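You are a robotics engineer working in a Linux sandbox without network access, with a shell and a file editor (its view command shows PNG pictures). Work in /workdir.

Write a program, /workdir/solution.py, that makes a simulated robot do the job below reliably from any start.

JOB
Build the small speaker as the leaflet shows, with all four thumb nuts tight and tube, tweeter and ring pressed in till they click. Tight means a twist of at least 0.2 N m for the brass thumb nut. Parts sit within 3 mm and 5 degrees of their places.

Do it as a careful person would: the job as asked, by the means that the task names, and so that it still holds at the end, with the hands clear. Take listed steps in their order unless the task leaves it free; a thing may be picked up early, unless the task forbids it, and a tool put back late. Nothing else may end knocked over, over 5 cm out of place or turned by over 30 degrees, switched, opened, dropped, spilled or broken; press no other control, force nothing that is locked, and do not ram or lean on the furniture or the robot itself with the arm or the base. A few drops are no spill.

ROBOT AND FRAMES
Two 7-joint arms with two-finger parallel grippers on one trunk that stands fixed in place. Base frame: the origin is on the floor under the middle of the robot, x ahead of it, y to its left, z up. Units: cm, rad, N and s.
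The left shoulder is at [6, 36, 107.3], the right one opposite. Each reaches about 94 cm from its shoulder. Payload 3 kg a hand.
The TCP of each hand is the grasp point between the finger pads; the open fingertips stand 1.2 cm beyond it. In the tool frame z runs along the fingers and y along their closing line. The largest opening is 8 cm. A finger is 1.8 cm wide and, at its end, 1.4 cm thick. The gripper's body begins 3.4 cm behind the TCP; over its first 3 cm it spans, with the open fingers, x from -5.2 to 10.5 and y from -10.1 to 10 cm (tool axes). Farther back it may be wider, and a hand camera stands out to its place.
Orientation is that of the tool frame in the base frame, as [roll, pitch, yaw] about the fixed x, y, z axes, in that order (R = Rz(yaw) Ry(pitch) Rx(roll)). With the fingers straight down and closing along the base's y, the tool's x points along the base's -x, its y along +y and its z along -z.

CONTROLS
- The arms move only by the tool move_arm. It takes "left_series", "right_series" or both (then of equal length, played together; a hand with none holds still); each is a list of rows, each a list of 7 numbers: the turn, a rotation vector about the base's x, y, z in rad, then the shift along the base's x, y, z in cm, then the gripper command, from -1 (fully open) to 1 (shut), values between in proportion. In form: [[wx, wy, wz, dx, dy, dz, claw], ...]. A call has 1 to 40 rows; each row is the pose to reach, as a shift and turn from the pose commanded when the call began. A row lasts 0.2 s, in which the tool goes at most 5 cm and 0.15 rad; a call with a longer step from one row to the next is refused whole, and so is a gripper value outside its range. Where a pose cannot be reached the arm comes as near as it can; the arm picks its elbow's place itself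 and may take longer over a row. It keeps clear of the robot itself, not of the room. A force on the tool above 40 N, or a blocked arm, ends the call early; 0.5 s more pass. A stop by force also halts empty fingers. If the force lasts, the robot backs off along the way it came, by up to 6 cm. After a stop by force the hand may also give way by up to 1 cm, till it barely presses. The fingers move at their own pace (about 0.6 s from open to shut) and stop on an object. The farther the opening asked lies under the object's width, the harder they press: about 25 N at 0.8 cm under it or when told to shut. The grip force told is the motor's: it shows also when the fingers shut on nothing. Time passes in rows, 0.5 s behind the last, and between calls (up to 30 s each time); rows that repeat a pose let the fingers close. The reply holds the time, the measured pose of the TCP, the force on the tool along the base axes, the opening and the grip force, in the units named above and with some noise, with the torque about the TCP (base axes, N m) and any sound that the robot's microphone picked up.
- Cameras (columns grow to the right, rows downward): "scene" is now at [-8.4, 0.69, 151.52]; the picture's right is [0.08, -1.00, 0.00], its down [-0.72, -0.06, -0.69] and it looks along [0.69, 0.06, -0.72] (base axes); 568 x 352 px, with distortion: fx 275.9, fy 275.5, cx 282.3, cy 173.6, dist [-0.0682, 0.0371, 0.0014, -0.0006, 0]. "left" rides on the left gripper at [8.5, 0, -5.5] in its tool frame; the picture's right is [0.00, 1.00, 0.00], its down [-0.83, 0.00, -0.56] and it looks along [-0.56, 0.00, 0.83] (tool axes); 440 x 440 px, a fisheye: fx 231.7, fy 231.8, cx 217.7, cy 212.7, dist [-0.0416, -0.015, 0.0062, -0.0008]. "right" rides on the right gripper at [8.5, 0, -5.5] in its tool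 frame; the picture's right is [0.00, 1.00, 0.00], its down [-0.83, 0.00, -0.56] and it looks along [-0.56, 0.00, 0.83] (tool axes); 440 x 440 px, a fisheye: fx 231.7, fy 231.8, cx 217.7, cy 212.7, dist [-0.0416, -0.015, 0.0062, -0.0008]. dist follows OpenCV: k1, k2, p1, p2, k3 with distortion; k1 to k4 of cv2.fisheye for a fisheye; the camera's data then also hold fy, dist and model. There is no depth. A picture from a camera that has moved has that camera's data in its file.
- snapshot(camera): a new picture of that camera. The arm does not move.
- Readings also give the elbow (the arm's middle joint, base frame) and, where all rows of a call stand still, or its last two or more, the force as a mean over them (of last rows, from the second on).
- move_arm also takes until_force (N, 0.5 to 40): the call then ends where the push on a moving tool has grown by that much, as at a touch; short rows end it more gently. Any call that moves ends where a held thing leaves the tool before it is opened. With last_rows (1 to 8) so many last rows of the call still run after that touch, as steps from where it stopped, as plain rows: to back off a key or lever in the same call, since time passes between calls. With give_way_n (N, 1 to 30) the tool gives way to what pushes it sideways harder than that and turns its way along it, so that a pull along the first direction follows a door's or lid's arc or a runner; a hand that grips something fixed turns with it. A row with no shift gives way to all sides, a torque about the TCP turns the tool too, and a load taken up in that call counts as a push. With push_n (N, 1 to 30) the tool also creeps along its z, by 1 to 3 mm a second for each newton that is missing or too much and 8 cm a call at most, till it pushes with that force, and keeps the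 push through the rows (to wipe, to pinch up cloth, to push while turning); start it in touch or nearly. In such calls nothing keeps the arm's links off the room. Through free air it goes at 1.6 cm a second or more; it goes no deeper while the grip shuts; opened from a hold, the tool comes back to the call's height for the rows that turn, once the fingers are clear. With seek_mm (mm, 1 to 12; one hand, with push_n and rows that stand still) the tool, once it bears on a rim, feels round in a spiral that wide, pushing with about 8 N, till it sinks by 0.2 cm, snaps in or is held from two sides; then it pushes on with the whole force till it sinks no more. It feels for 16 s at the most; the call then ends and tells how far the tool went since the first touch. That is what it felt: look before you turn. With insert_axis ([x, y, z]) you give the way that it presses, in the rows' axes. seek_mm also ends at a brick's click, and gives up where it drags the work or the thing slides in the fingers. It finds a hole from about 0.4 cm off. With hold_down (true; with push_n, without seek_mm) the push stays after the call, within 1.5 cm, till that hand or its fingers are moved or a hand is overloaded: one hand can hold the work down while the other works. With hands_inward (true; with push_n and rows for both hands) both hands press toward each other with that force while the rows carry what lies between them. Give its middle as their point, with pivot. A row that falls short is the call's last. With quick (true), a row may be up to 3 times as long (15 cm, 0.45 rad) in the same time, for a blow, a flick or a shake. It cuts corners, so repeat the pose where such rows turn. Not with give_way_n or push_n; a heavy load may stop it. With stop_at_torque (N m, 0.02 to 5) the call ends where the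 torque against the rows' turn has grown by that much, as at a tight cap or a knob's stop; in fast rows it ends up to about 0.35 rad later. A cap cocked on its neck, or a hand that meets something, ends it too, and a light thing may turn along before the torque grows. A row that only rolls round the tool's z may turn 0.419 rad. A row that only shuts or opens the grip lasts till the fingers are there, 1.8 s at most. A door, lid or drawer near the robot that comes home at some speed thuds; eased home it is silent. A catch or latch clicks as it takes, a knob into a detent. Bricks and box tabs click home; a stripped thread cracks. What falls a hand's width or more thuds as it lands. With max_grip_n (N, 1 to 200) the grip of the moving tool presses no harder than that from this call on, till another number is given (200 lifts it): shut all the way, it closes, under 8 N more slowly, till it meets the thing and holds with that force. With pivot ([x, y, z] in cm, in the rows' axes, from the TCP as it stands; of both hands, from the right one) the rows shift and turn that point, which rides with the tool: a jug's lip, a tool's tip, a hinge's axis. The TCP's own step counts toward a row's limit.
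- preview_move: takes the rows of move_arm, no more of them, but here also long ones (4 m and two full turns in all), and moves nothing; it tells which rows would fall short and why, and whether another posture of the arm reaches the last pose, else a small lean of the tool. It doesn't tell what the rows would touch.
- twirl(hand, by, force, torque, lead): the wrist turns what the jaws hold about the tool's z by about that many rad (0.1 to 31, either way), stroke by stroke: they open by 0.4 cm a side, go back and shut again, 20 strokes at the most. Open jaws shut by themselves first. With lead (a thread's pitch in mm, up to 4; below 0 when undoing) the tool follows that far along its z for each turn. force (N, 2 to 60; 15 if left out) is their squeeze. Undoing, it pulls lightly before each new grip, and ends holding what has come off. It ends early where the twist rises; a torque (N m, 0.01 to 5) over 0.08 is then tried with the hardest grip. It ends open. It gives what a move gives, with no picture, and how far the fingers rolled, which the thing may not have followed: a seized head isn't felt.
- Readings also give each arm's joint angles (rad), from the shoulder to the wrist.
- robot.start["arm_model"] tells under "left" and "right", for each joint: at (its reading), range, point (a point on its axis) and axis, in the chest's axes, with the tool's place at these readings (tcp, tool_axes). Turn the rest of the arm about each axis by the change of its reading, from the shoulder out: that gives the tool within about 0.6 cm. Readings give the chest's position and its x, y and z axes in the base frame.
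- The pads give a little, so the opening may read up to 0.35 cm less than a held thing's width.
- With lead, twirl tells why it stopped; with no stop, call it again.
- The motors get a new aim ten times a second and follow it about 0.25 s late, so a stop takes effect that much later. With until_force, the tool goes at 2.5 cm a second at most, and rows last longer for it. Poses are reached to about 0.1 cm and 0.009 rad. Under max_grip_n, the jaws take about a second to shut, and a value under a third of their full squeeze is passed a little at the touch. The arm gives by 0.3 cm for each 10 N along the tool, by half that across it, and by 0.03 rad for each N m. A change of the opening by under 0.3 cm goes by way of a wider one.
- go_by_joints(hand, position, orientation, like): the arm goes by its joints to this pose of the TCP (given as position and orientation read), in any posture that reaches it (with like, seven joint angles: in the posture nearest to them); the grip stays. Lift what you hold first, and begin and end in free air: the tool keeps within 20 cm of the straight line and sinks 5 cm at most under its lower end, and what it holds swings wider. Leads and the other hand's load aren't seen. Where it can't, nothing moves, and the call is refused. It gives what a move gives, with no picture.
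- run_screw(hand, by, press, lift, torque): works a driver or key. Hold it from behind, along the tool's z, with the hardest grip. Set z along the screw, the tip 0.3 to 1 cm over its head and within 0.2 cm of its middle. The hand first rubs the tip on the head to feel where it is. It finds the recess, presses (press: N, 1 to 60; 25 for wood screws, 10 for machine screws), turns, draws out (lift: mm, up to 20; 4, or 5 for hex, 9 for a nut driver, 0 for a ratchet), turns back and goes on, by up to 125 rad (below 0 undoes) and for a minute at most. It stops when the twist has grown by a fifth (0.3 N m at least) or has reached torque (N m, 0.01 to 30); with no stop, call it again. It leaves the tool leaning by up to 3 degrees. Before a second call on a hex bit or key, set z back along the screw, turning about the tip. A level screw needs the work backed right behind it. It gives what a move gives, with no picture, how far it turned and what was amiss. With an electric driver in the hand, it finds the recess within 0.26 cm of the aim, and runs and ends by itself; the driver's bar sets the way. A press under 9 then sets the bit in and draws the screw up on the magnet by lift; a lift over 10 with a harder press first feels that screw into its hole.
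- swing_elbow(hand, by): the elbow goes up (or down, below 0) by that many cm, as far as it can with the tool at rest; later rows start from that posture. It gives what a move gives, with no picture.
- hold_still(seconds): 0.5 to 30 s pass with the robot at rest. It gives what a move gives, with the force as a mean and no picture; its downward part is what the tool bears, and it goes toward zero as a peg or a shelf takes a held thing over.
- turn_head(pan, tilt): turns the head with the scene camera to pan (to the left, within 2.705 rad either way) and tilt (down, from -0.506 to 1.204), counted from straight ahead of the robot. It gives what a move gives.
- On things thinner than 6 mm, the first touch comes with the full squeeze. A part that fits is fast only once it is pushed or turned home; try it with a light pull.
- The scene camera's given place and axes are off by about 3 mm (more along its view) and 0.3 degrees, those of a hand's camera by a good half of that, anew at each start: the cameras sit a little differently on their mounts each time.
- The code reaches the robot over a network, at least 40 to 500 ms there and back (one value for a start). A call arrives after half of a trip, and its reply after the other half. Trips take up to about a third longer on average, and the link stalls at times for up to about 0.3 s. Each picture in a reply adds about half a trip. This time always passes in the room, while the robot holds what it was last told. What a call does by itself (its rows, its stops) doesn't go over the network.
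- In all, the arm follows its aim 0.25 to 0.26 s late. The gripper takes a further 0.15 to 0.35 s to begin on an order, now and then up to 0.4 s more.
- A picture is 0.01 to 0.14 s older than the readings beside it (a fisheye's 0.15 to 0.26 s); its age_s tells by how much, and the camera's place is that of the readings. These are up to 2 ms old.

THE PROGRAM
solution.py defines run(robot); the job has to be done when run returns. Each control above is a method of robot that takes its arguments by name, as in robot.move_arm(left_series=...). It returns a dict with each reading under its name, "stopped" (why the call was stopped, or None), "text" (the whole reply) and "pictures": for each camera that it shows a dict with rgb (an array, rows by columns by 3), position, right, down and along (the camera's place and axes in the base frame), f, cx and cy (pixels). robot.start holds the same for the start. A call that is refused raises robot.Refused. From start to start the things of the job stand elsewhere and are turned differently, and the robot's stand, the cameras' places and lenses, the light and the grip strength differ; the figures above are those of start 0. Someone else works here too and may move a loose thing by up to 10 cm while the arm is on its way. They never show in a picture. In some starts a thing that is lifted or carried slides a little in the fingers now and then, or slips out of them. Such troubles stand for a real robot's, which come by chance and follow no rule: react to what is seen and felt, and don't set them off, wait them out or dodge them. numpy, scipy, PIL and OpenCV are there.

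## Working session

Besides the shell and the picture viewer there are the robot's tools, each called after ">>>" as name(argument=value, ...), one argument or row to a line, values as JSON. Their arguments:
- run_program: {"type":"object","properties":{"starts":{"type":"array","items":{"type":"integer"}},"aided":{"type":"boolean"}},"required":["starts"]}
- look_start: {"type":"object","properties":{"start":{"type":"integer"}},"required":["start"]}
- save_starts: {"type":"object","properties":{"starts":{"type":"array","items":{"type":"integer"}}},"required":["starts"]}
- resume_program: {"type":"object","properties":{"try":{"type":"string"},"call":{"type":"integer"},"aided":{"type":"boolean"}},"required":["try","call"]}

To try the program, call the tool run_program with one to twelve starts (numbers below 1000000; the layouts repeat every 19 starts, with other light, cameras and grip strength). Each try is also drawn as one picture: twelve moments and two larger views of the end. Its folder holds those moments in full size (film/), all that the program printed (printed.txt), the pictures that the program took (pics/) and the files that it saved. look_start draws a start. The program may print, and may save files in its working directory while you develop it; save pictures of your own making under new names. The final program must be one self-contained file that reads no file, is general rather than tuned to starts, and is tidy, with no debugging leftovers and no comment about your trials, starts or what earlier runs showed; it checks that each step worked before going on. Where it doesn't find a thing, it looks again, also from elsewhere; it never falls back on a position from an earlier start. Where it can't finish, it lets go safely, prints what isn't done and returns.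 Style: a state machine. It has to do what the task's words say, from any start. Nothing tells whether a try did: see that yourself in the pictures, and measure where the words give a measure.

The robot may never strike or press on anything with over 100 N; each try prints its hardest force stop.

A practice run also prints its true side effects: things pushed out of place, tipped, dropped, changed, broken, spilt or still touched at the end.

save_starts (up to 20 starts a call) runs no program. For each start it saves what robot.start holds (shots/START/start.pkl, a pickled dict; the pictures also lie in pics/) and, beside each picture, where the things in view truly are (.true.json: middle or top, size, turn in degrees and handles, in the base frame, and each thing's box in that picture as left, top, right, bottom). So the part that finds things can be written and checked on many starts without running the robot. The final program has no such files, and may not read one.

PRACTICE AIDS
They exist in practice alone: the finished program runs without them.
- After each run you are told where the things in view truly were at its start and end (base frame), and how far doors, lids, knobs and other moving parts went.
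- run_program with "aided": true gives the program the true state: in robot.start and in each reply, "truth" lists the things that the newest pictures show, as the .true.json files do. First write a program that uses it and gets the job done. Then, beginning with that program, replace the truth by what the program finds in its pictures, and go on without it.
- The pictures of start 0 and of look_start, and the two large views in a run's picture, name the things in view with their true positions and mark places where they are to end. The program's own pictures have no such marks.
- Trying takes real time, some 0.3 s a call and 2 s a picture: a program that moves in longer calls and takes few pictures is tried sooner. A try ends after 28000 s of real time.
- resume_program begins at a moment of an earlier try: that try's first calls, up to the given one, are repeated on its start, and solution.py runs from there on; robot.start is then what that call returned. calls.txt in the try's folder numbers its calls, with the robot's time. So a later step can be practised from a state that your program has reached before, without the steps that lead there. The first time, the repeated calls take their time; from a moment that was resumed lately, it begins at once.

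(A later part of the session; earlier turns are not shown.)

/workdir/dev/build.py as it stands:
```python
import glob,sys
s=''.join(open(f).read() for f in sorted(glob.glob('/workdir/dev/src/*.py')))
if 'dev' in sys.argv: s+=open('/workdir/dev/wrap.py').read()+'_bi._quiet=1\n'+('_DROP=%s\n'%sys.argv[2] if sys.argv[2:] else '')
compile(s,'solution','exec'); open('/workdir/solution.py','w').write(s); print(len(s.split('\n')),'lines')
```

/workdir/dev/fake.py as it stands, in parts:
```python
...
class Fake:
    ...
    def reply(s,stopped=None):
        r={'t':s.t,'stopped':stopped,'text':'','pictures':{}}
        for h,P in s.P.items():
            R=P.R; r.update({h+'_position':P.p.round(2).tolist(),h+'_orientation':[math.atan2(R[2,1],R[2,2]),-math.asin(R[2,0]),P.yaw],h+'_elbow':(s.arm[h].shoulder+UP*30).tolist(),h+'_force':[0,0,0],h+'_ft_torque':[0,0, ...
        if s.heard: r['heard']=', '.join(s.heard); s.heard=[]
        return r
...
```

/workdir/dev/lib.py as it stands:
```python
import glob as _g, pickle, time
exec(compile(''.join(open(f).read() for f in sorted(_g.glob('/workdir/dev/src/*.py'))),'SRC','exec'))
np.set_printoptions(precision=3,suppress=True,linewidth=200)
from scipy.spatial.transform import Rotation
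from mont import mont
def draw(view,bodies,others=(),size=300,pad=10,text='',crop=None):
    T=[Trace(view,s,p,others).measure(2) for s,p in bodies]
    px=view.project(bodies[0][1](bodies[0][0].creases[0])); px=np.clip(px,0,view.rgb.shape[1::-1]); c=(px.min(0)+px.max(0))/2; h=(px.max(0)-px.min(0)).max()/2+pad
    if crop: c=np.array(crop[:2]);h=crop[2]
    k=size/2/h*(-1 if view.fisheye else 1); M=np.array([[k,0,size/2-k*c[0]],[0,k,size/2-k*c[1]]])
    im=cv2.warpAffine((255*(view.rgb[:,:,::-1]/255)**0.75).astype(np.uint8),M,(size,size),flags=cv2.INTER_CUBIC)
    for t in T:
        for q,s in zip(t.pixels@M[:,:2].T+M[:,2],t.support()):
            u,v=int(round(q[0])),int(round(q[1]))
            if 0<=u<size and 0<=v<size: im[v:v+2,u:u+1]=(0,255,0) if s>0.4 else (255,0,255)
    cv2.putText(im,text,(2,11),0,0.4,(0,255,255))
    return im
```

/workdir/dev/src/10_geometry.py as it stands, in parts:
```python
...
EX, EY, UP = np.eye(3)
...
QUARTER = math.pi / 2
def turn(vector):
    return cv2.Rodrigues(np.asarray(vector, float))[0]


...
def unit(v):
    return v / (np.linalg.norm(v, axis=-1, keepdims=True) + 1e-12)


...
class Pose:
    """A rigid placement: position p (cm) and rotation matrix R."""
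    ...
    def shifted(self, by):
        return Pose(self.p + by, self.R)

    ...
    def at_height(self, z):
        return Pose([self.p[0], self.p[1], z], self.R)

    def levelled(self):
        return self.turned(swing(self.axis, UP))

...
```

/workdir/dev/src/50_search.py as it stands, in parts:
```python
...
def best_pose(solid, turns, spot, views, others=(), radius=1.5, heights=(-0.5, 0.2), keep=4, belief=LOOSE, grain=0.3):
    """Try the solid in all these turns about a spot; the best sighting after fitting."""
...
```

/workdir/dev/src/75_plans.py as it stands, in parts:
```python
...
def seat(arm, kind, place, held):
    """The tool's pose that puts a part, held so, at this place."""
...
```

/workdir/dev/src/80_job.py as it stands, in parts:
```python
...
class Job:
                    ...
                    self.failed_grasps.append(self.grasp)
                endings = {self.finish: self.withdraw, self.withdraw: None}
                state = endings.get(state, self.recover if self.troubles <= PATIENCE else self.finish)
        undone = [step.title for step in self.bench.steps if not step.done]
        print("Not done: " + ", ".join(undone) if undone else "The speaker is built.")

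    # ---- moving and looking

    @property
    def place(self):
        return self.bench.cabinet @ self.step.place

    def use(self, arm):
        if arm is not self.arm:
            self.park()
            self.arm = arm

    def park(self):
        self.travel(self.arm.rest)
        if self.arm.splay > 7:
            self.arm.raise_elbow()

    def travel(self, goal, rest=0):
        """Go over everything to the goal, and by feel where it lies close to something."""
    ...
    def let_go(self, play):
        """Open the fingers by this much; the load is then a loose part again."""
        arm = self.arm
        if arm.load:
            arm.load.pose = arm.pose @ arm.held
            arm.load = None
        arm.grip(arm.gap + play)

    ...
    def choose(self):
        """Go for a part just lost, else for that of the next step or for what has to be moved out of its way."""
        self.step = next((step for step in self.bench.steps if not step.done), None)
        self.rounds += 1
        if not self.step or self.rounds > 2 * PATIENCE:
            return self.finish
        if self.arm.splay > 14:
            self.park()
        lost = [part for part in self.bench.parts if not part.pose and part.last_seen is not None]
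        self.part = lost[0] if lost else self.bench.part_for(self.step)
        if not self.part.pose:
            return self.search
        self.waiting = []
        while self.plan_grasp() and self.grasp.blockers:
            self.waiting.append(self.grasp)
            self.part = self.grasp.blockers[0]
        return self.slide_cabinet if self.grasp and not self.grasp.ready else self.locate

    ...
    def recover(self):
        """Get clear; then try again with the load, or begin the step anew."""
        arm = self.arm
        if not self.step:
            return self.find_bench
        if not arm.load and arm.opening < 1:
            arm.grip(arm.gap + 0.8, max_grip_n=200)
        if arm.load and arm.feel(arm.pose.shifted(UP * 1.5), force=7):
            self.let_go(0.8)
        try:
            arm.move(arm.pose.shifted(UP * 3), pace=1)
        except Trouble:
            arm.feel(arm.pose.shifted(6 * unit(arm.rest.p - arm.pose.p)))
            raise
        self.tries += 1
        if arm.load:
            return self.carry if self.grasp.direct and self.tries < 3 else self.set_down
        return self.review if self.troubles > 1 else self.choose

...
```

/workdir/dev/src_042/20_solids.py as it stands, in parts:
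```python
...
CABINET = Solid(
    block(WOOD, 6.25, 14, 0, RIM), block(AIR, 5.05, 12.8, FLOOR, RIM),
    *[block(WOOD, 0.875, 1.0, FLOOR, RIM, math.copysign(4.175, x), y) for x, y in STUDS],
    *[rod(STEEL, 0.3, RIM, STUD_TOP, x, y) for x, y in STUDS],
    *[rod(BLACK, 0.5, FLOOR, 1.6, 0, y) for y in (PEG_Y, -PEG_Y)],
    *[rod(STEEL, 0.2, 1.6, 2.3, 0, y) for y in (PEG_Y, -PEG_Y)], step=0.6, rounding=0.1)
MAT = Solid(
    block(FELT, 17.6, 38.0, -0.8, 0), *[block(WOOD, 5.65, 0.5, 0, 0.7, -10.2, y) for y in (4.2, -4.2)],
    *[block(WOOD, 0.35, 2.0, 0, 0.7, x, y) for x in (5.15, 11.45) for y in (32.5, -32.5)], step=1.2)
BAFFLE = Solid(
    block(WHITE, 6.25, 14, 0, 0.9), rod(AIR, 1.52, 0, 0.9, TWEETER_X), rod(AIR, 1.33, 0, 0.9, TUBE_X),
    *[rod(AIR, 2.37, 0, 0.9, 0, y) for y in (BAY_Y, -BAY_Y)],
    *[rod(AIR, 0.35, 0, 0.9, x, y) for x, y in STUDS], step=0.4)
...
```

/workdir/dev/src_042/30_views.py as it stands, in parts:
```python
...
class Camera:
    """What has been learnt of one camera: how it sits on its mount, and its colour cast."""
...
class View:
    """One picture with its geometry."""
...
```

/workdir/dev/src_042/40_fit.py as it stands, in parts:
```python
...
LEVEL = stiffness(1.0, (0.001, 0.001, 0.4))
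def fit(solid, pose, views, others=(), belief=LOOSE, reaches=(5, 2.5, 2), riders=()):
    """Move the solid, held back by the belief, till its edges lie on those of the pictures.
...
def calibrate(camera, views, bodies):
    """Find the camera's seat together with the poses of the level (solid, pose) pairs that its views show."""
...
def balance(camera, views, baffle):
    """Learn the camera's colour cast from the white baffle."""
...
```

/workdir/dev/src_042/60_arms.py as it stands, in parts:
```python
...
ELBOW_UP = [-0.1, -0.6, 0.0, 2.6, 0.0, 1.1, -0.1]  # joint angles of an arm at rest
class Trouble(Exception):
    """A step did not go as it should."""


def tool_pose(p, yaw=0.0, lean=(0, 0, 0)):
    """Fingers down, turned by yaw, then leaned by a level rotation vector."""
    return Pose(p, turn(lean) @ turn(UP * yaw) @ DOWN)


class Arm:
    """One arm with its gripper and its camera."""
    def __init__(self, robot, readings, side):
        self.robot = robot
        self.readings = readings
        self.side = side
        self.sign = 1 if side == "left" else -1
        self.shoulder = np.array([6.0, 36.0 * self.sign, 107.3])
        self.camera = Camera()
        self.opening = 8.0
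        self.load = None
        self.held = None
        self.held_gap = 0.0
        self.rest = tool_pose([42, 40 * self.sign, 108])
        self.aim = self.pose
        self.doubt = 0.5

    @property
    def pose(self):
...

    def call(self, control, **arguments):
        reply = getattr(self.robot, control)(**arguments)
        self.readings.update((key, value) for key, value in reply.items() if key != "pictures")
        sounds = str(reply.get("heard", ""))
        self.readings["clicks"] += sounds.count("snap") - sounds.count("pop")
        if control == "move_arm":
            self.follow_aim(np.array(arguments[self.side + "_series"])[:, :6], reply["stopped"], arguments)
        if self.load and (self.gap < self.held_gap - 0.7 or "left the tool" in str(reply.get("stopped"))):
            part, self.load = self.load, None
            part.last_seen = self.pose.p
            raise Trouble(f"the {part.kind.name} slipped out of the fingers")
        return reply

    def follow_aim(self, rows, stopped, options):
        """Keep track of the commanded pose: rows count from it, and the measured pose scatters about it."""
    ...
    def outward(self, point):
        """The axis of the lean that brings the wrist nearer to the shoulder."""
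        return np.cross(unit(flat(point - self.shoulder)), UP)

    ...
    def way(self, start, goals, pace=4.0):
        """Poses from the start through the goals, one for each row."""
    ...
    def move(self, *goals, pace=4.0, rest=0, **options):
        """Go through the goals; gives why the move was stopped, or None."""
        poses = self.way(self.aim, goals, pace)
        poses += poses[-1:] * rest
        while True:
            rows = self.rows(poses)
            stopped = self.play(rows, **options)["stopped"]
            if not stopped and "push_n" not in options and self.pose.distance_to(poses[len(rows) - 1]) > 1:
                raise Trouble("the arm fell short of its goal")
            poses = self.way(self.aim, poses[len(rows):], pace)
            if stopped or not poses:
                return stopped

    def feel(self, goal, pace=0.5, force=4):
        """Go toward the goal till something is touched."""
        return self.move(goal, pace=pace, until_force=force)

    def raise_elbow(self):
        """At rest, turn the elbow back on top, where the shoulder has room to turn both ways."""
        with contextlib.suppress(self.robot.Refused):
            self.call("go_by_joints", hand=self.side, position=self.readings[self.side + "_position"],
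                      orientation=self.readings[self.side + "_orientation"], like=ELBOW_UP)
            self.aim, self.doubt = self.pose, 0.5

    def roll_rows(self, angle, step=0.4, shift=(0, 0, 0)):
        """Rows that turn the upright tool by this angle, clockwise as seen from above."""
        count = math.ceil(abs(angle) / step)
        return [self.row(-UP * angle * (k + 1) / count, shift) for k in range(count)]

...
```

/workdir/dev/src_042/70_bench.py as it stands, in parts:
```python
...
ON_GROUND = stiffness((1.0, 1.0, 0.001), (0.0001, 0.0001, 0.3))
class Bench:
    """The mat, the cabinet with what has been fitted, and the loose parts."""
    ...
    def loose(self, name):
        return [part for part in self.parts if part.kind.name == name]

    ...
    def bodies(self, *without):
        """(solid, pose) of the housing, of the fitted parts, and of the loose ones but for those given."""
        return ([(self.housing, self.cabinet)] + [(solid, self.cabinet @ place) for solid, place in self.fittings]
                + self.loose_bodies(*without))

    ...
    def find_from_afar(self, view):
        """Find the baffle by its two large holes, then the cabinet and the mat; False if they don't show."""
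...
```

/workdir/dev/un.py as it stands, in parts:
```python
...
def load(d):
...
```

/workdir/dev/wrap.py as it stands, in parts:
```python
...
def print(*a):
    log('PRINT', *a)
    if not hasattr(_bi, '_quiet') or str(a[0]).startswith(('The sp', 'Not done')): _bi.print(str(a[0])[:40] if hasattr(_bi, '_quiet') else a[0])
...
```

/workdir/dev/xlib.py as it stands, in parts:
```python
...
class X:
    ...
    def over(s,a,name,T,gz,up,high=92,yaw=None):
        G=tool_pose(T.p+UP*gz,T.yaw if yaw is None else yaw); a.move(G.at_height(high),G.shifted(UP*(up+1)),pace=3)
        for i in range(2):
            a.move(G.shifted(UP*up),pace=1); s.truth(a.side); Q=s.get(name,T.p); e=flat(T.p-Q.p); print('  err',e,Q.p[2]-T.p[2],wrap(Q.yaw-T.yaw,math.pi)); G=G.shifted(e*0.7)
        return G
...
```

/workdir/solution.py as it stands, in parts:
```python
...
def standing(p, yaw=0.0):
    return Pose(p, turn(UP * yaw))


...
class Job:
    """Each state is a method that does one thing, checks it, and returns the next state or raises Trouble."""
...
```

```bash
cd /workdir/dev; python - <<'E'
def rep(f,a,b):
    s=open(f).read(); assert s.count(a)==1,(f,a,s.count(a)); open(f,'w').write(s.replace(a,b))
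A='src/60_arms.py'; J='src/80_job.py'
rep(A,'''    """A step did not go as it should."""

''','''    """A step did not go as it should."""


class FellShort(Trouble):
    """An arm could not follow its way."""

''')
rep(A,'''        self.aim = self.pose
        self.doubt = 0.5
''','''        self.aim = self.pose
        self.doubt = 0.5
        self.fell_short = False
''')
rep(A,'''    def call(self, control, **arguments):
''','''    @property
    def cramped(self):
        """Whether the arm has fallen short, or soon will because its wrist has turned over."""
        forearm_roll, bend = self.readings[self.side + "_joint angles"][4:6]
        return self.fell_short or bend < 0 and abs(forearm_roll) > QUARTER

    def call(self, control, **arguments):
''')
rep(A,'''                raise Trouble("the arm fell short of its goal")
''','''                self.fell_short = True
                raise FellShort("the arm fell short of its goal")
''')
rep(A,'''    def raise_elbow(self):
        """At rest, turn the elbow back on top, where the shoulder has room to turn both ways."""
        with contextlib.suppress(self.robot.Refused):
            self.call("go_by_joints", hand=self.side, position=self.readings[self.side + "_position"],
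                      orientation=self.readings[self.side + "_orientation"], like=ELBOW_UP)
            self.aim, self.doubt = self.pose, 0.5
''','''    def relax(self):
        """From free air, go by the joints to rest, in the posture in which they all have room to turn both ways."""
        self.fell_short = False
        for point in (self.rest.p, self.pose.p):
            with contextlib.suppress(self.robot.Refused):
                self.call("go_by_joints", hand=self.side, position=point.tolist(), orientation=[math.pi, 0, math.pi],
                          like=ELBOW_UP)
                return

    def unwind(self):
        """Free a cramped arm. Its hand first swings up about the shoulder, which asks nothing of the other joints."""
        pose = self.pose
        rise = self.outward(pose.p) * math.asin(unit(self.shoulder - pose.p)[2])
        arc = [Pose(self.shoulder, turn(rise * share)) @ pose.shifted(-self.shoulder) for share in np.linspace(0.2, 1, 5)]
        with contextlib.suppress(FellShort):
            self.move(*arc, pace=1, until_force=5)
        if self.pose.p[2] < self.shoulder[2] - 10:
            self.feel(self.pose.shifted(6 * unit(self.rest.p - self.pose.p)))
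            raise Trouble("the hand could not be raised")
        self.relax()
''')
rep(A,'''            self.follow_aim(np.array(arguments[self.side + "_series"])[:, :6], reply["stopped"], arguments)
''','''            self.follow_aim(np.array(arguments[self.side + "_series"])[:, :6], reply["stopped"], arguments)
        elif control == "go_by_joints":
            self.aim, self.doubt = self.pose, 0.5
''')
rep(J,'''            self.arm.raise_elbow()
''','''            self.arm.relax()
''')
rep(J,'''        if self.arm.splay > 14:
            self.park()
''','''        if self.arm.cramped:
            self.arm.unwind()
        elif self.arm.splay > 14:
            self.park()
''')
rep(J,'''        if arm.load and arm.feel(arm.pose.shifted(UP * 1.5), force=7):
            self.let_go(0.8)
        try:
            arm.move(arm.pose.shifted(UP * 3), pace=1)
        except Trouble:
            arm.feel(arm.pose.shifted(6 * unit(arm.rest.p - arm.pose.p)))
            raise
''','''        with contextlib.suppress(FellShort):
            if arm.load and arm.feel(arm.pose.shifted(UP * 1.5), force=7):
                self.let_go(0.8)
            arm.move(arm.pose.shifted(UP * 3), pace=1)
        for each in self.arms:
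            if each.cramped:
                each.unwind()
''')
E
grep -n "leaflet" -i src/*.py | head; sed -n 1,243p src/70_bench.py; grep -h "fell short" ../runs/0[2-4]*/printed.txt | sort | uniq -c; grep -l "fell short" ../runs/0[2-4]*/printed.txt ../runs/0[2-4]*/log.txt
```

```text
src/10_geometry.py:1:"""Builds the speaker as its leaflet shows.
src/70_bench.py:12:        leaflet = np.clip((x - MAT.high[0] - 3.5) * 2, 0, 29) * (abs(y) < 24)
src/70_bench.py:13:        heights = (mat.p[2] + MAT.low[2] + leaflet).astype(np.float32)
src/70_bench.py:56:    """A step of the leaflet: a kind of part and its place in the cabinet's frame."""
src/70_bench.py:72:def leaflet():
src/70_bench.py:93:        self.steps = leaflet()
# ---------------------------------------------------------------- what is known of the bench

class Terrain:
    """The heights of the table and of the given bodies, on a grid in the frame of the mat."""

    CELL = 0.25
    HALF = np.array([50.0, 65.0])

    def __init__(self, mat, bodies):
        self.mat = mat
        x, y = np.meshgrid(*(np.arange(-h, h, self.CELL, np.float32) for h in self.HALF), indexing="ij")
        leaflet = np.clip((x - MAT.high[0] - 3.5) * 2, 0, 29) * (abs(y) < 24)
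        heights = (mat.p[2] + MAT.low[2] + leaflet).astype(np.float32)
        for solid, pose in [(MAT, mat), *bodies]:
            cells = self._cells(pose(list(itertools.product(*zip(solid.low, solid.high)))))
            patch = tuple(slice(c.min(), c.max() + 1) for c in cells)
            eye = pose(solid.middle) + UP * 500
            rays = unit(mat(np.c_[x[patch].ravel(), y[patch].ravel(), 0 * x[patch].ravel()]) - eye)
            tops = eye[2] + rays[:, 2] * solid.cast(pose.local(eye), rays @ pose.R)[0]
            heights[patch] = np.maximum(heights[patch], tops.reshape(x[patch].shape))
        self.maps = {0: heights}

    def _cells(self, points):
        places = np.clip(self.mat.local(points)[..., :2] + self.HALF, 0, 2 * self.HALF - self.CELL)
        return tuple(np.moveaxis(np.round(places / self.CELL).astype(int), -1, 0))

    def height(self, points, margin=0.0):
        """The highest ground within the margin of each point; with a margin below 0, the lowest."""
        cells = round(margin / self.CELL)
        if cells not in self.maps:
            disc = cv2.getStructuringElement(cv2.MORPH_ELLIPSE, (2 * abs(cells) + 1,) * 2)
            self.maps[cells] = (cv2.dilate if cells > 0 else cv2.erode)(self.maps[0], disc)
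        return self.maps[cells][self._cells(points)]

    def room(self, points, margin):
        return (points[..., 2] - self.height(points, margin)).min(-1)

    def grid(self, middle, half, cell):
        """Points on the ground about the middle."""
        runs = (np.arange(-h, h + cell / 2, cell) for h in np.broadcast_to(half, 2))
        points = middle + np.stack(np.meshgrid(*runs, [0.0], indexing="ij"), -1)[:, :, 0] @ self.mat.R.T
        points[..., 2] = self.height(points)
        return points


class Part:
    """A loose part; its pose is None while it has not been found."""

    def __init__(self, kind):
        self.kind = kind
        self.pose = None
        self.last_seen = None


class Step:
    """A step of the leaflet: a kind of part and its place in the cabinet's frame."""

    def __init__(self, name, x, y, z):
        self.kind = KINDS[name]
        self.place = Pose([x, y, z])
        self.done = False
        self.title = " ".join([["right", "left"][y > 0]] * (y != 0) + [["front", "rear"][x > 0]] * (name == "nut") + [name])

    def misfit(self, cabinet, pose):
        """How far a part at this pose is from its place: 1 at 3 mm or at 5 degrees."""
        off = (cabinet @ self.place).inverse() @ pose
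        middle = self.kind.solid.middle
        angle = max(off.tilt, 0 if self.kind.round else abs(wrap(off.yaw, self.kind.period)))
        return max(norm(off(middle) - middle) / 0.3, angle / math.radians(5))


def leaflet():
    bays = (BAY_Y, -BAY_Y)
    return [Step("board", 0, 0, 1.6), *[Step("pad", 0, y, FLOOR) for y in bays], Step("baffle", 0, 0, RIM),
            *[Step("gasket", 0, -y, 8.9) for y in bays], *[Step("woofer", 0, y, 5.83) for y in bays],
            *[Step("nut", -x, -y, 10.08) for x, y in STUDS], Step("tube", TUBE_X, 0, 5.3),
            Step("tweeter", TWEETER_X, 0, 7.3), Step("ring", TWEETER_X, 0, 9.82)]


CLOSED_CABINET = Solid(
    *CABINET.shapes[:2], *[(*shape[:4], shape[4] + RIM, shape[5] + RIM, *shape[6:]) for shape in BAFFLE.shapes[:5]],
    *[rod(STEEL, 0.3, RIM, STUD_TOP, x, y) for x, y in STUDS], step=0.4)
TABLE = np.array([24.0, 49.0])  # how far from the mat's middle parts are looked for
ON_GROUND = stiffness((1.0, 1.0, 0.001), (0.0001, 0.0001, 0.3))


class Bench:
    """The mat, the cabinet with what has been fitted, and the loose parts."""

    def __init__(self):
        self.mat = None
        self.cabinet = None
        self.steps = leaflet()
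        self.parts = [Part(step.kind) for step in self.steps]

    def loose(self, name):
        return [part for part in self.parts if part.kind.name == name]

    def part_for(self, step):
        """A part for this step: one at its place, else one still to be found, else the outermost on its side."""
        def rank(part):
            if not part.pose:
                return 1, 0
            spot = self.cabinet.local(part.pose.p)
            return 2 * (norm(flat(spot - step.place.p)) > 2), -spot[1] * step.place.p[1]

        return min(self.loose(step.kind.name), key=rank)

    @property
    def closed(self):
        return not self.loose("baffle")

    @property
    def housing(self):
        return CLOSED_CABINET if self.closed else CABINET

    @property
    def fittings(self):
        """(solid, place) of the fitted parts that show."""
        inside = (BOARD, PAD, BAFFLE) if self.closed else ()
        return [(step.kind.solid, step.place) for step in self.steps if step.done and step.kind.solid not in inside]

    def loose_bodies(self, *without):
        return [(part.kind.solid, part.pose) for part in self.parts if part.pose and part not in without]

    def bodies(self, *without):
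        """(solid, pose) of the housing, of the fitted parts, and of the loose ones but for those given."""
        return ([(self.housing, self.cabinet)] + [(solid, self.cabinet @ place) for solid, place in self.fittings]
                + self.loose_bodies(*without))

    def carries(self, part):
        """Whether the part lies in or on the cabinet."""
        return (abs(self.cabinet.local(part.pose(part.kind.solid.middle))) < CABINET.high)[:2].all()

    def terrain(self, *without):
        return Terrain(self.mat, self.bodies(*without))

    def find_from_afar(self, view):
        """Find the baffle by its two large holes, then the cabinet and the mat; False if they don't show."""
        found = []
        grey = view.rgb.min(2)
        for level in range(70, 220, 20):
            contours, tree = cv2.findContours((grey > level).astype(np.uint8), cv2.RETR_CCOMP, cv2.CHAIN_APPROX_NONE)
            holes = [(cv2.moments(c), tree[0, k, 3]) for k, c in enumerate(contours) if tree[0, k, 3] >= 0]
            holes = [(view.rays([m["m10"] / m["m00"], m["m01"] / m["m00"]]), k) for m, k in holes if 35 < m["m00"] < 500]
            for (a, j), (b, k) in itertools.combinations(holes, 2):
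                a, b = a / -a[2], b / -b[2]
                depth = 2 * BAY_Y / norm(a - b)
                if j == k and 40 < depth < 120:
                    middle = view.pose.p + depth * (a + b) / 2 - UP * BAFFLE.high[2]
                    pose = standing(middle, wrap(math.atan2(b[0] - a[0], a[1] - b[1]), math.pi))
                    pose = fit(BAFFLE, pose, [view], belief=LEVEL)
                    found.append((edge_support(BAFFLE, pose, [view]), pose))
        support, baffle = max(found, key=lambda pair: pair[0], default=(0, None))
        if support < 0.45:
            return False
        others = [(BAFFLE, baffle)]
        turns = [baffle.R @ turn(UP * a) for a in (-0.15, 0, 0.15)]
        for solid, behind in ((CABINET, (15, 21)), (MAT, (5, 12))):
            best = max(best_pose(solid, turns, baffle([x, y, solid.low[2] - MAT.high[2]]), [view], others, radius=5,
                                 heights=(0,), keep=1, belief=ON_GROUND, grain=0.7) for x in behind for y in (-6, 0, 6))
            if best.edges < 0.3:
                return False
            others.append((solid, best.pose))
        self.loose("baffle")[0].pose, self.cabinet, self.mat = (pose for _, pose in others)
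        return True

    def settle(self, part, sighting, views):
        """The part's pose, laid flat on the ground below it where the pictures allow that."""
        solid, pose = part.kind.solid, sighting.pose
        if pose.tilt > 2.4 and part.kind.colour in (RED, BLUE):
            pose = overturned(solid, pose)
        if 0.3 < pose.tilt < math.pi - 0.3:
            return pose
        R = pose.turned(swing(pose.axis, UP * np.sign(pose.axis[2]))).R
        ground = self.terrain(part)
        outline = resting(solid, R, flat(sighting.middle))(solid.creases[0])
        rise = ground.height(outline) - outline[:, 2]
        even = np.ptp(ground.height(outline)) < 0.1
        best, least = pose, sighting.score - abs(sighting.score) * (0.2 if even else 0.04)
        for z in {round(float(rise.max()), 2), round(float(ground.height(sighting.middle)), 2)}:
            lying = resting(solid, R, np.append(sighting.middle[:2], z))
            level = Sighting(solid, fit(solid, lying, views, self.bodies(part), ON_GROUND), views, self.bodies(part))
            if level.score > least:
                best, least = level.pose, level.score
        return best

    def hints(self, kind, views, middle, half, on_top):
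        """Spots worth a closer look: beside the known things or, with on_top, also on those that it can be told from."""
        bodies = self.bodies()
        alike = [part.pose for part in self.parts if part.kind.solid is not BAFFLE and kind.colour not in VIVID]
        ground = Terrain(self.mat, [(solid, pose) for solid, pose in bodies if on_top and pose not in alike])
        grid = ground.grid(middle, half, 0.5)
        open_ground = np.ones(grid.shape[:2], bool)
        for solid, pose in bodies:
            if not on_top or pose in alike or solid is kind.solid:
                open_ground &= (abs(pose.local(grid) - solid.middle) > solid.high - solid.middle + [0.4, 0.4, 2]).any(2)
        return blobs(kind, views, grid, open_ground, bodies)

    def find_parts(self, views, middle, half, kinds, on_top=False):
        """Look in the views for the missing parts of these kinds, up to half from the middle."""
        for kind in kinds:
            missing = [part for part in self.loose(kind.name) if not part.pose]
            if not missing:
                continue
            others, ground = self.bodies(), self.terrain()
            found, taken = [], [pose(solid.middle) for solid, pose in others if solid is kind.solid]
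            for spot in self.hints(kind, views, middle, half, on_top)[:len(missing) + (3 if kind.colour in VIVID else 10)]:
                near = sorted((view for view in views if view.shows(spot[None] + UP, others)[0]),
                              key=lambda view: norm(view.pose.p - spot))
                if near and sum(sighting.good for sighting in found) < len(missing):
                    sighting = identify(kind, spot, near[:3], others, thorough=False)
                    outline = sighting.pose(kind.solid.creases[0])
                    borne = ground.room(outline, 1) < 1.5 and ground.room(outline, -1) > -1.5
                    if sighting.fair and borne and all(norm(sighting.middle - middle) > 0.8 * kind.width for middle in taken):
                        found.append(sighting)
                        taken.append(sighting.middle)
            for part, sighting in zip(missing, sorted(found, key=lambda sighting: -sighting.edges - sighting.colour)):
                part.pose = sighting.pose

    def find_baffle(self, views, spot):
        """The pose of a baffle that fell about the spot, onto the mat, onto the cabinet or against it; or None."""
        bodies = self.bodies()
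        lies = [(z, 0 * EX) for z in (0.4, RIM, STUD_TOP)] + [(RIM + 0.5, tip * 0.25) for tip in (EX, -EX, EY, -EY)]
        starts = [Pose(spot, self.cabinet.R @ turn(tip)).at_height(self.mat.p[2] + z) for z, tip in lies + [(0.7, -EY * 0.75)]]
        seen = max(sight(BAFFLE, sweep(BAFFLE, start, views, bodies).pose, views, bodies) for start in starts)
        return seen.pose if seen.fair else None

    def follow_parts(self, views, middle, *without):
        """Find anew those parts about the middle whose places the views show empty."""
        for part in self.parts:
            solid, before = part.kind.solid, part.pose
            if not before or part in without or solid is BAFFLE or norm(flat(before.p - middle)) > 20:
                continue
            seen = sight(solid, before, views, self.bodies(part))
            if seen.shown > 0.6 and seen.absent:
                part.pose = None
                self.find_parts(views, before.p, 12, [part.kind])
                part.pose = part.pose or before
            elif seen.good and norm(flat(seen.middle - before(solid.middle))) > 0.8:
                part.pose = seen.pose


     10 right rear nut: the arm fell short of its goal
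     11 ring: the arm fell short of its goal
      1 the arm fell short of its goal ght_position: [42.14, -39.91, 108.19]
     11 tube: the arm fell short of its goal
../runs/021_start13/printed.txt
../runs/033_start317/printed.txt
../runs/043_start521/printed.txt
../runs/044_start521/printed.txt
../runs/021_start13/log.txt
../runs/026_start25/log.txt
../runs/026_start29/log.txt
../runs/026_start31/log.txt
../runs/036_start5002/log.txt
../runs/040_start413/log.txt
```

```bash
cd /workdir/dev; python - <<'E'
def rep(f,a,b):
    s=open(f).read(); assert s.count(a)==1,(f,a,s.count(a)); open(f,'w').write(s.replace(a,b))
A='src/60_arms.py'
rep(A,'''        """From free air, go by the joints to rest, in the posture in which they all have room to turn both ways."""
        self.fell_short = False
        for point in (self.rest.p, self.pose.p):
''','''        """In free air, take the posture in which all joints have room: at rest or, with a load, over the table."""
        self.fell_short = False
        for point in (self.pose.p, self.rest.p) if self.load else (self.rest.p, self.pose.p):
''')
E
for r in 036_start5002 040_start413; do grep -B3 -A4 "fell short" ../runs/$r/log.txt | sed -E 's/ +/ /g' | cut -c1-170 | head -24; echo; done
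cat > resume_state.py <<'E'
"""offline: calibration of an unaided try, for a resumed test"""
from lib import *
import glob,json,sys
d='/workdir/runs/'+sys.argv[1]
cams={s:Camera() for s in('left','right','scene')}
def V(f,gap=8.0):
    j=json.load(open(f)); j['rgb']=cv2.imread(f[:-4]+'png')[:,:,::-1]; s=f[:-5].split('_')[-1]
    return View(j,cams[s],None if s=='scene' else gap)
fs=sorted(f for f in glob.glob(d+'/pics/*.json') if '/000_' not in f)
b=Bench(); b.find_from_afar(V(fs[0])); zs=[]; sv=[]
for s in('right','left'):
    al=[V(f) for f in [f for f in fs if s in f][:9]]; vs=al[:5]; sv+=al[5:]; bp=b.loose('baffle')[0].pose
    seen=best_pose(BAFFLE,[bp.R,bp.R@turn(UP*math.pi)],bp.p,vs[1:4],radius=2,heights=(-1.6,-.8,0,.8),belief=LEVEL)
    c=fit(CABINET,b.cabinet.shifted(seen.pose.p-bp.p),vs,belief=ON_GROUND,reaches=(8,4))
    c,p=calibrate(cams[s],vs,[(CABINET,c),(BAFFLE,seen.pose)]); balance(cams[s],vs,p); zs.append(c.p[2])
    b.mat=b.mat.shifted(c.p-b.cabinet.p); b.cabinet=c; b.loose('baffle')[0].pose=p
b.cabinet=b.cabinet.levelled().at_height(np.mean(zs))
b.mat=fit(MAT,b.mat.at_height(np.mean(zs)),sv,b.bodies(),ON_GROUND)
S=dict(mat=(b.mat.p.tolist(),b.mat.R.tolist()),cab=(b.cabinet.p.tolist(),b.cabinet.R.tolist()),cams={s:(cams[s].seat.p.tolist(),cams[s].seat.R.tolist(),np.array(cams[s].white).tolist()) for s in('left','right')})
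open('/tmp/state_%s.py'%sys.argv[1][-3:],'w').write('_S=%r\n'%S); print(b.cabinet.p,b.mat.p)
E
grep -n "class Camera" -A14 src/30_views.py
for s in 521 513 523; do OMP_NUM_THREADS=1 python resume_state.py 043_start$s & done; wait
```

```text
 620 t1185 move_ r[23][ 0. 0. 0.7 1.44 61.06 -23.9 -1. ] -> [43.39 21.13 84.13] F[-0.5 -0.2 -0.4] T0.02 gap7.97/0 j7 0.65 sp11 
 621 pic 165 right
 622 t1188 move_ r[14][-0.44 0.2 0.88 -1.58 0.49 -3.14 -1. ] -> [42.22 21.44 82.05] F[ 0.9 0. -0.2] T0.02 gap7.97/0 j7 0.01 sp7 
PRINT tweeter: the arm fell short of its goal
== recover [tweeter] t1188 cpu189
 623 t1188 move_ r[3][ 0. 0. 0. 0. 0. 3. -1.] -> [42.23 21.44 82.06] F[0. 0. 0.3] T-0.01 gap7.97/0 j7 0.01 sp7 
PRINT tweeter: the arm fell short of its goal
== recover [tweeter] t1188 cpu189
 624 t1189 move_ r[3][ 0. 0. 0. 0. 0. 3. -1.] -> [42.23 21.43 82.06] F[-0.8 -0.7 0.2] T0.00 gap7.97/0 j7 0.01 sp7 
PRINT tweeter: the arm fell short of its goal
== recover [tweeter] t1189 cpu189
 625 t1190 move_ r[3][ 0. 0. 0. 0. 0. 3. -1.] -> [42.23 21.44 82.06] F[ 0.7 -0.6 0.9] T-0.04 gap7.97/0 j7 0.01 sp7 
PRINT tweeter: the arm fell short of its goal
== recover [tweeter] t1190 cpu189
 626 t1191 move_ r[3][ 0. 0. 0. 0. 0. 3. -1.] -> [42.23 21.43 82.05] F[-0.1 -0.2 -0.2] T0.03 gap7.97/0 j7 0.01 sp7 
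PRINT tweeter: the arm fell short of its goal
== recover [tweeter] t1191 cpu189
 627 t1191 move_ r[3][ 0. 0. 0. 0. 0. 3. -1.] -> [42.23 21.44 82.06] F[ 0.1 0.1 -0.9] T0.02 gap7.97/0 j7 0.01 sp7 
PRINT tweeter: the arm fell short of its goal
== recover [tweeter] t1191 cpu189
 628 t1192 move_ r[3][ 0. 0. 0. 0. 0. 3. -1.] -> [42.23 21.43 82.06] F[-0.5 -0.6 0.7] T-0.04 gap7.97/0 j7 0.01 sp7 
PRINT tweeter: the arm fell short of its goal
== finish [tweeter] t1192 cpu189
== withdraw [tweeter] t1192 cpu189

 192 t424 move_ l[1][0. 0. 0. 0. 0. 0. 0.62] max_grip_n=200 -> [ 73.4 -15.9 79.24] F[-0.4 -0.8 -0.4] T0.00 gap1.57/0 j7 1.47 sp1 
 193 t426 move_ l[4][ 0. -0. -0. -0.13 -0.06 3.02 0.62] -> [ 73.05 -15.82 80.7 ] F[0.3 0.8 0.6] T-0.01 gap1.57/0 j7 1.47 sp0 
 194 t429 move_ l[12][ 0. 0. 0. -2.68 4.82 2.36 0.62] until_force=4 -> [ 70.39 -11.03 83.11] F[-1.2 -2.4 0.4] T0.24 gap1.57/0 j7 1.44 sp1 
PRINT right gasket: the arm fell short of its goal
== recover [right gasket] t429 cpu100
 195 t430 move_ l[4][-0. -0. 0. 0.02 -0.03 3.05 0.62] -> [ 70.38 -11.02 86.06] F[ 0.2 0.4 -0.1] T0.03 gap1.57/0 j7 1.44 sp1 
== review [right gasket] t430 cpu100
 196 t434 move_ l[13][ 0.43 0.03 -0.86 2.31 1.28 4.27 -1. ] -> [72.65 -9.7 90.38] F[-0.1 0.4 0.2] T0.00 gap7.97/0 j7 0.56 sp2 
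--
 244 t540 move_ r[1][0. 0. 0. 0. 0. 0. 0.8] max_grip_n=200 -> [ 73.42 -15.09 79.09] F[-0.2 0. 0.1] T0.00 gap0.81/0 j7 -0.42 sp7 
 245 t541 move_ r[3][-0. -0. 0. 0.08 -0.02 2.98 0.8 ] -> [ 73.24 -15.81 80.69] F[-0.1 -0.1 -0.6] T0.00 gap0.81/0 j7 -0.48 sp8 
 246 t544 move_ r[12][ 0. 0. 0. -3.9 -3.02 3.41 0.8 ] until_force=4 -> [ 69.45 -18.74 84.18] F[-0.7 0.7 0.1] T-0.03 gap0.81/0 j7 -0.47 sp8 
PRINT right gasket: the arm fell short of its goal
== recover [right gasket] t544 cpu110
 247 t545 move_ r[1][0. 0. 0. 0. 0. 0. 0.6] max_grip_n=200 -> [ 69.46 -18.76 84.15] F[-0.1 0.8 -0.4] T0.01 gap1.60/0 j7 -0.47 sp8 
 248 t546 move_ r[4][-0. -0. 0. 0.07 0.03 3.01 0.6 ] -> [ 69.5 -18.74 87.21] F[-0.6 -0.4 0.2] T-0.01 gap1.60/0 j7 -0.56 sp8 
== review [right gasket] t546 cpu110

34:class Camera:
35-    """What has been learnt of one camera: how it sits on its mount, and its colour cast."""
36-
37-    def __init__(self):
38-        self.seat = Pose()
39-        self.white = np.zeros(3)
40-        self.masks = {}
41-
42-
43-class View:
44-    """One picture with its geometry."""
45-
46-    def __init__(self, picture, camera, gap=None):
47-        self.camera = camera
48-        self.rgb = np.asarray(picture["rgb"], np.uint8)
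[77.684 -2.231 73.877] [70.285 -2.325 73.877]
[76.454 -2.787 73.789] [69.113 -2.77  73.789]
[76.474  7.221 73.773] [69.047  7.298 73.773]
```

```bash
cd /workdir/dev; python - <<'E'
A='src/60_arms.py'
s=open(A).read()
i=s.index('    def unwind(self):'); j=s.index('    def roll_rows')
s=s[:i]+'''    def unwind(self):
        """Free a cramped arm. Its hand first swings up about the shoulder, which asks nothing of the other joints."""
        for _ in range(5):
            hand = self.pose.shifted(-self.shoulder)
            rise = self.outward(self.pose.p) * math.asin(-unit(hand.p)[2])
            arc = [Pose(self.shoulder, turn(rise * share)) @ hand for share in np.linspace(0.2, 1, 5)]
            with contextlib.suppress(FellShort):
                self.move(*arc, pace=1, until_force=5)
            if self.pose.p[2] > self.shoulder[2] - 10:
                return self.relax()
            with contextlib.suppress(FellShort):
                self.feel(self.pose.shifted(6 * unit(self.rest.p - self.pose.p)))
        raise Trouble("the hand could not be raised")

'''+s[j:]
open(A,'w').write(s)
E
python build.py dev; cat /tmp/state_521.py >> ../solution.py; cat > /tmp/res521.py <<'E'
del _bi._quiet
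def _resume(self):
    b = self.bench
    b.mat = Pose(_S['mat'][0], np.array(_S['mat'][1])); b.cabinet = standing([74.63, -2.85, b.mat.p[2]], math.radians(1))
    for a in self.arms:
        p, R, w = _S['cams'][a.side]; a.camera.seat = Pose(p, np.array(R)); a.camera.white = np.array(w)
    for s in b.steps[:12]: s.done = True
    b.parts = b.parts[12:]
    for p, q in zip(b.parts, ([59.9, 28.7, 0], [68.5, -44.4, -0.8], [64.9, -32.7, 0])): p.pose = standing(np.array(q) + UP * b.mat.p[2])
    self.arm = self.arms[1]; self.arm.opening = self.arm.gap
    return self.choose
Job.find_bench = _resume
_un = Arm.unwind
def _unw(self):
    print('before', self.pose.p, self.readings[self.side + '_joint angles']); _un(self); print('after %s %s %s' % (self.pose.p, self.readings[self.side + '_joint angles'], self.readings['stopped']))
Arm.unwind = _unw
E
cat /tmp/res521.py >> ../solution.py
```

```text
2339 lines
```

>>> resume_program(
  try="043_start521",
  call=430,
)

```text
start 521: the program ran to its end; ended at 1004 s after 64 calls; force stops 0; side effects: none; picture: runs/045_start521/film.png
truly, at the start (base frame, cm): open speaker cabinet middle [77.7, -2.3, 79.3], turned -90.0 degrees; crossover board middle [66.0, 36.4, 74.6], turned -93.0 degrees; speaker baffle middle [60.2, -2.5, 74.9], turned -90.0 degrees; damping pad middle [73.9, 38.9, 74.7], turned 16.0 degrees; fibre gasket middle [78.4, 30.2, 74.6], turned -90.0 degrees; small woofer middle [79.0, 19.2, 76.0], turned -87.0 degrees; damping pad middle [55.6, -22.1, 75.0], turned -88.0 degrees; fibre gasket middle [78.9, -34.8, 74.6], turned -90.0 degrees; small woofer middle [65.6, -24.7, 76.0], turned 96.0 degrees; brass thumb nut middle [65.2, 21.9, 74.5], turned -127.0 degrees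; brass thumb nut middle [53.8, 26.8, 74.5], turned 9.0 degrees; brass thumb nut middle [49.1, -46.5, 73.7], turned 43.0 degrees; brass thumb nut middle [82.9, -43.5, 73.7], turned -6.0 degrees; dome tweeter middle [68.5, -44.4, 74.8], turned 160.0 degrees; waveguide ring middle [64.9, -32.7, 74.4], turned 132.0 degrees; bass tube middle [54.4, 33.5, 76.0], turned -126.0 degrees
truly, at the end (base frame, cm): open speaker cabinet middle [74.6, -2.9, 79.3], turned -89.0 degrees; crossover board middle [74.6, -2.8, 76.3], turned -89.0 degrees; speaker baffle middle [74.7, -2.8, 82.2], turned -89.0 degrees; fibre gasket middle [74.5, 5.7, 82.8], turned -89.0 degrees; small woofer middle [74.5, 5.7, 81.8], turned -89.0 degrees; fibre gasket middle [74.8, -11.3, 82.8], turned -89.0 degrees; small woofer middle [74.8, -11.3, 81.8], turned 91.0 degrees; brass thumb nut middle [78.5, 5.7, 84.6], turned -134.0 degrees; brass thumb nut middle [70.3, 5.6, 84.6], turned -4.0 degrees; brass thumb nut middle [70.7, -11.4, 84.6], turned -143.0 degrees; brass thumb nut middle [78.8, -11.3, 84.6], turned -124.0 degrees; dome tweeter middle [77.1, -2.7, 83.0], turned 156.0 degrees; waveguide ring middle [77.1, -2.7, 84.3], turned 126.0 degrees; bass tube middle [71.8, -2.8, 81.4], turned -44.0 degrees
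truly, parts that move: cooler cool button slides from 0 (shut) to 1 (open) mm: -0 at the start, -0 to -0 on the way, -0 at the end; cooler swing button slides from 0 (shut) to 1 (open) mm: -0 at the start, -0 to -0 on the way, -0 at the end; seventh cooler louvre turns from 0 (shut) to 35 (open) degrees: 0 at the start, 0 to 0 on the way, 0 at the end
before
after [ 42.03  40.05 108.  ] [-0.112, -0.59, 0.0, 2.616, 0.002, 1.114, -0.113] None
The speaker is built.
t 1004 calls 64 pics 12 cpu 8 mem 160
```

```bash
cd /workdir/dev; head -14 ../runs/045_start521/log.txt | sed -E 's/ +/ /g' | cut -c1-260; python - <<'E'
from lib import *
import json,glob
for r in ('513','523'):
    fs=sorted(glob.glob('/workdir/runs/043_start%s/pics/*left.json'%r))[-32:]
    ims=[]
    for f in fs:
        j=json.load(open(f)); j['rgb']=cv2.imread(f[:-4]+'png')[:,:,::-1]
        v=View(j,Camera(),8.0); t=v.tool
        im=cv2.resize(cv2.imread(f[:-4]+'png')[:360],(238,195),interpolation=cv2.INTER_AREA)
        cv2.putText(im,f[-13:-10]+' %.0f %.0f %.0f'%tuple(t.p),(2,190),0,0.45,(0,0,255)); ims.append(im)
    cv2.imwrite('/tmp/m%s.png'%r,np.vstack([np.hstack(ims[k:k+8]) for k in range(0,32,8)]))
E
```

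```text
== find_bench [] t888 cpu0
== choose [] t888 cpu0
PRINT before [58.46 31. 80.69] [-0.831, 0.93, 0.592, 1.939, -2.311, -0.442, 0.867]
 1 t900 move_ l[30][-0.04 -0.47 -0. 6.31 -0.6 26.61 -0.24] until_force=5 -> [ 64.77 30.45 107.31] F[-0.7 -0.2 0.5] T0.01 gap4.96/0 j7 0.73 sp20 
 2 t904 go_by hand=left position=[42.0, 40.0, 108.0] orientation=[3.141592653589793, 0, 3.141592653589793] like=[-0.1, -0.6, 0.0, 2.6, 0.0, 1.1, -0.1] -> [ 42.03 40.05 108. ] F[ 0.7 0.3 -0.2] T-0.02 gap4.96/0 j7 -0.11 sp0 
PRINT after [ 42.03 40.05 108. ] [-0.112, -0.59, 0.0, 2.616, 0.002, 1.114, -0.113] None
 grasp left [59.9 28.7 78.93] lean,yaw 0.0 0.0 0.0 open 5.4 direct True cost 0.04 tube
== locate [tube] t904 cpu1
 3 t908 move_ l[13][ -0. 0. 0.9 19.11 -9.78 -22.65 -1. ] -> [61.09 30.31 85.18] F[0. 1. 0.3] T-0.02 gap7.99/0 j7 1.07 sp2 
 4 pic 1 left
 5 t911 move_ l[11][ 0. -0. -0.9 -1.22 -1.59 -1.34 -1. ] -> [59.91 28.67 83.95] F[-0.4 -0.3 -0.1] T-0.02 gap7.99/0 j7 0.29 sp3 
 6 pic 2 left
 sight True tube [59.82 28.84 73.87] yaw-0 tilt0.0
 follow cpu 0.0
```

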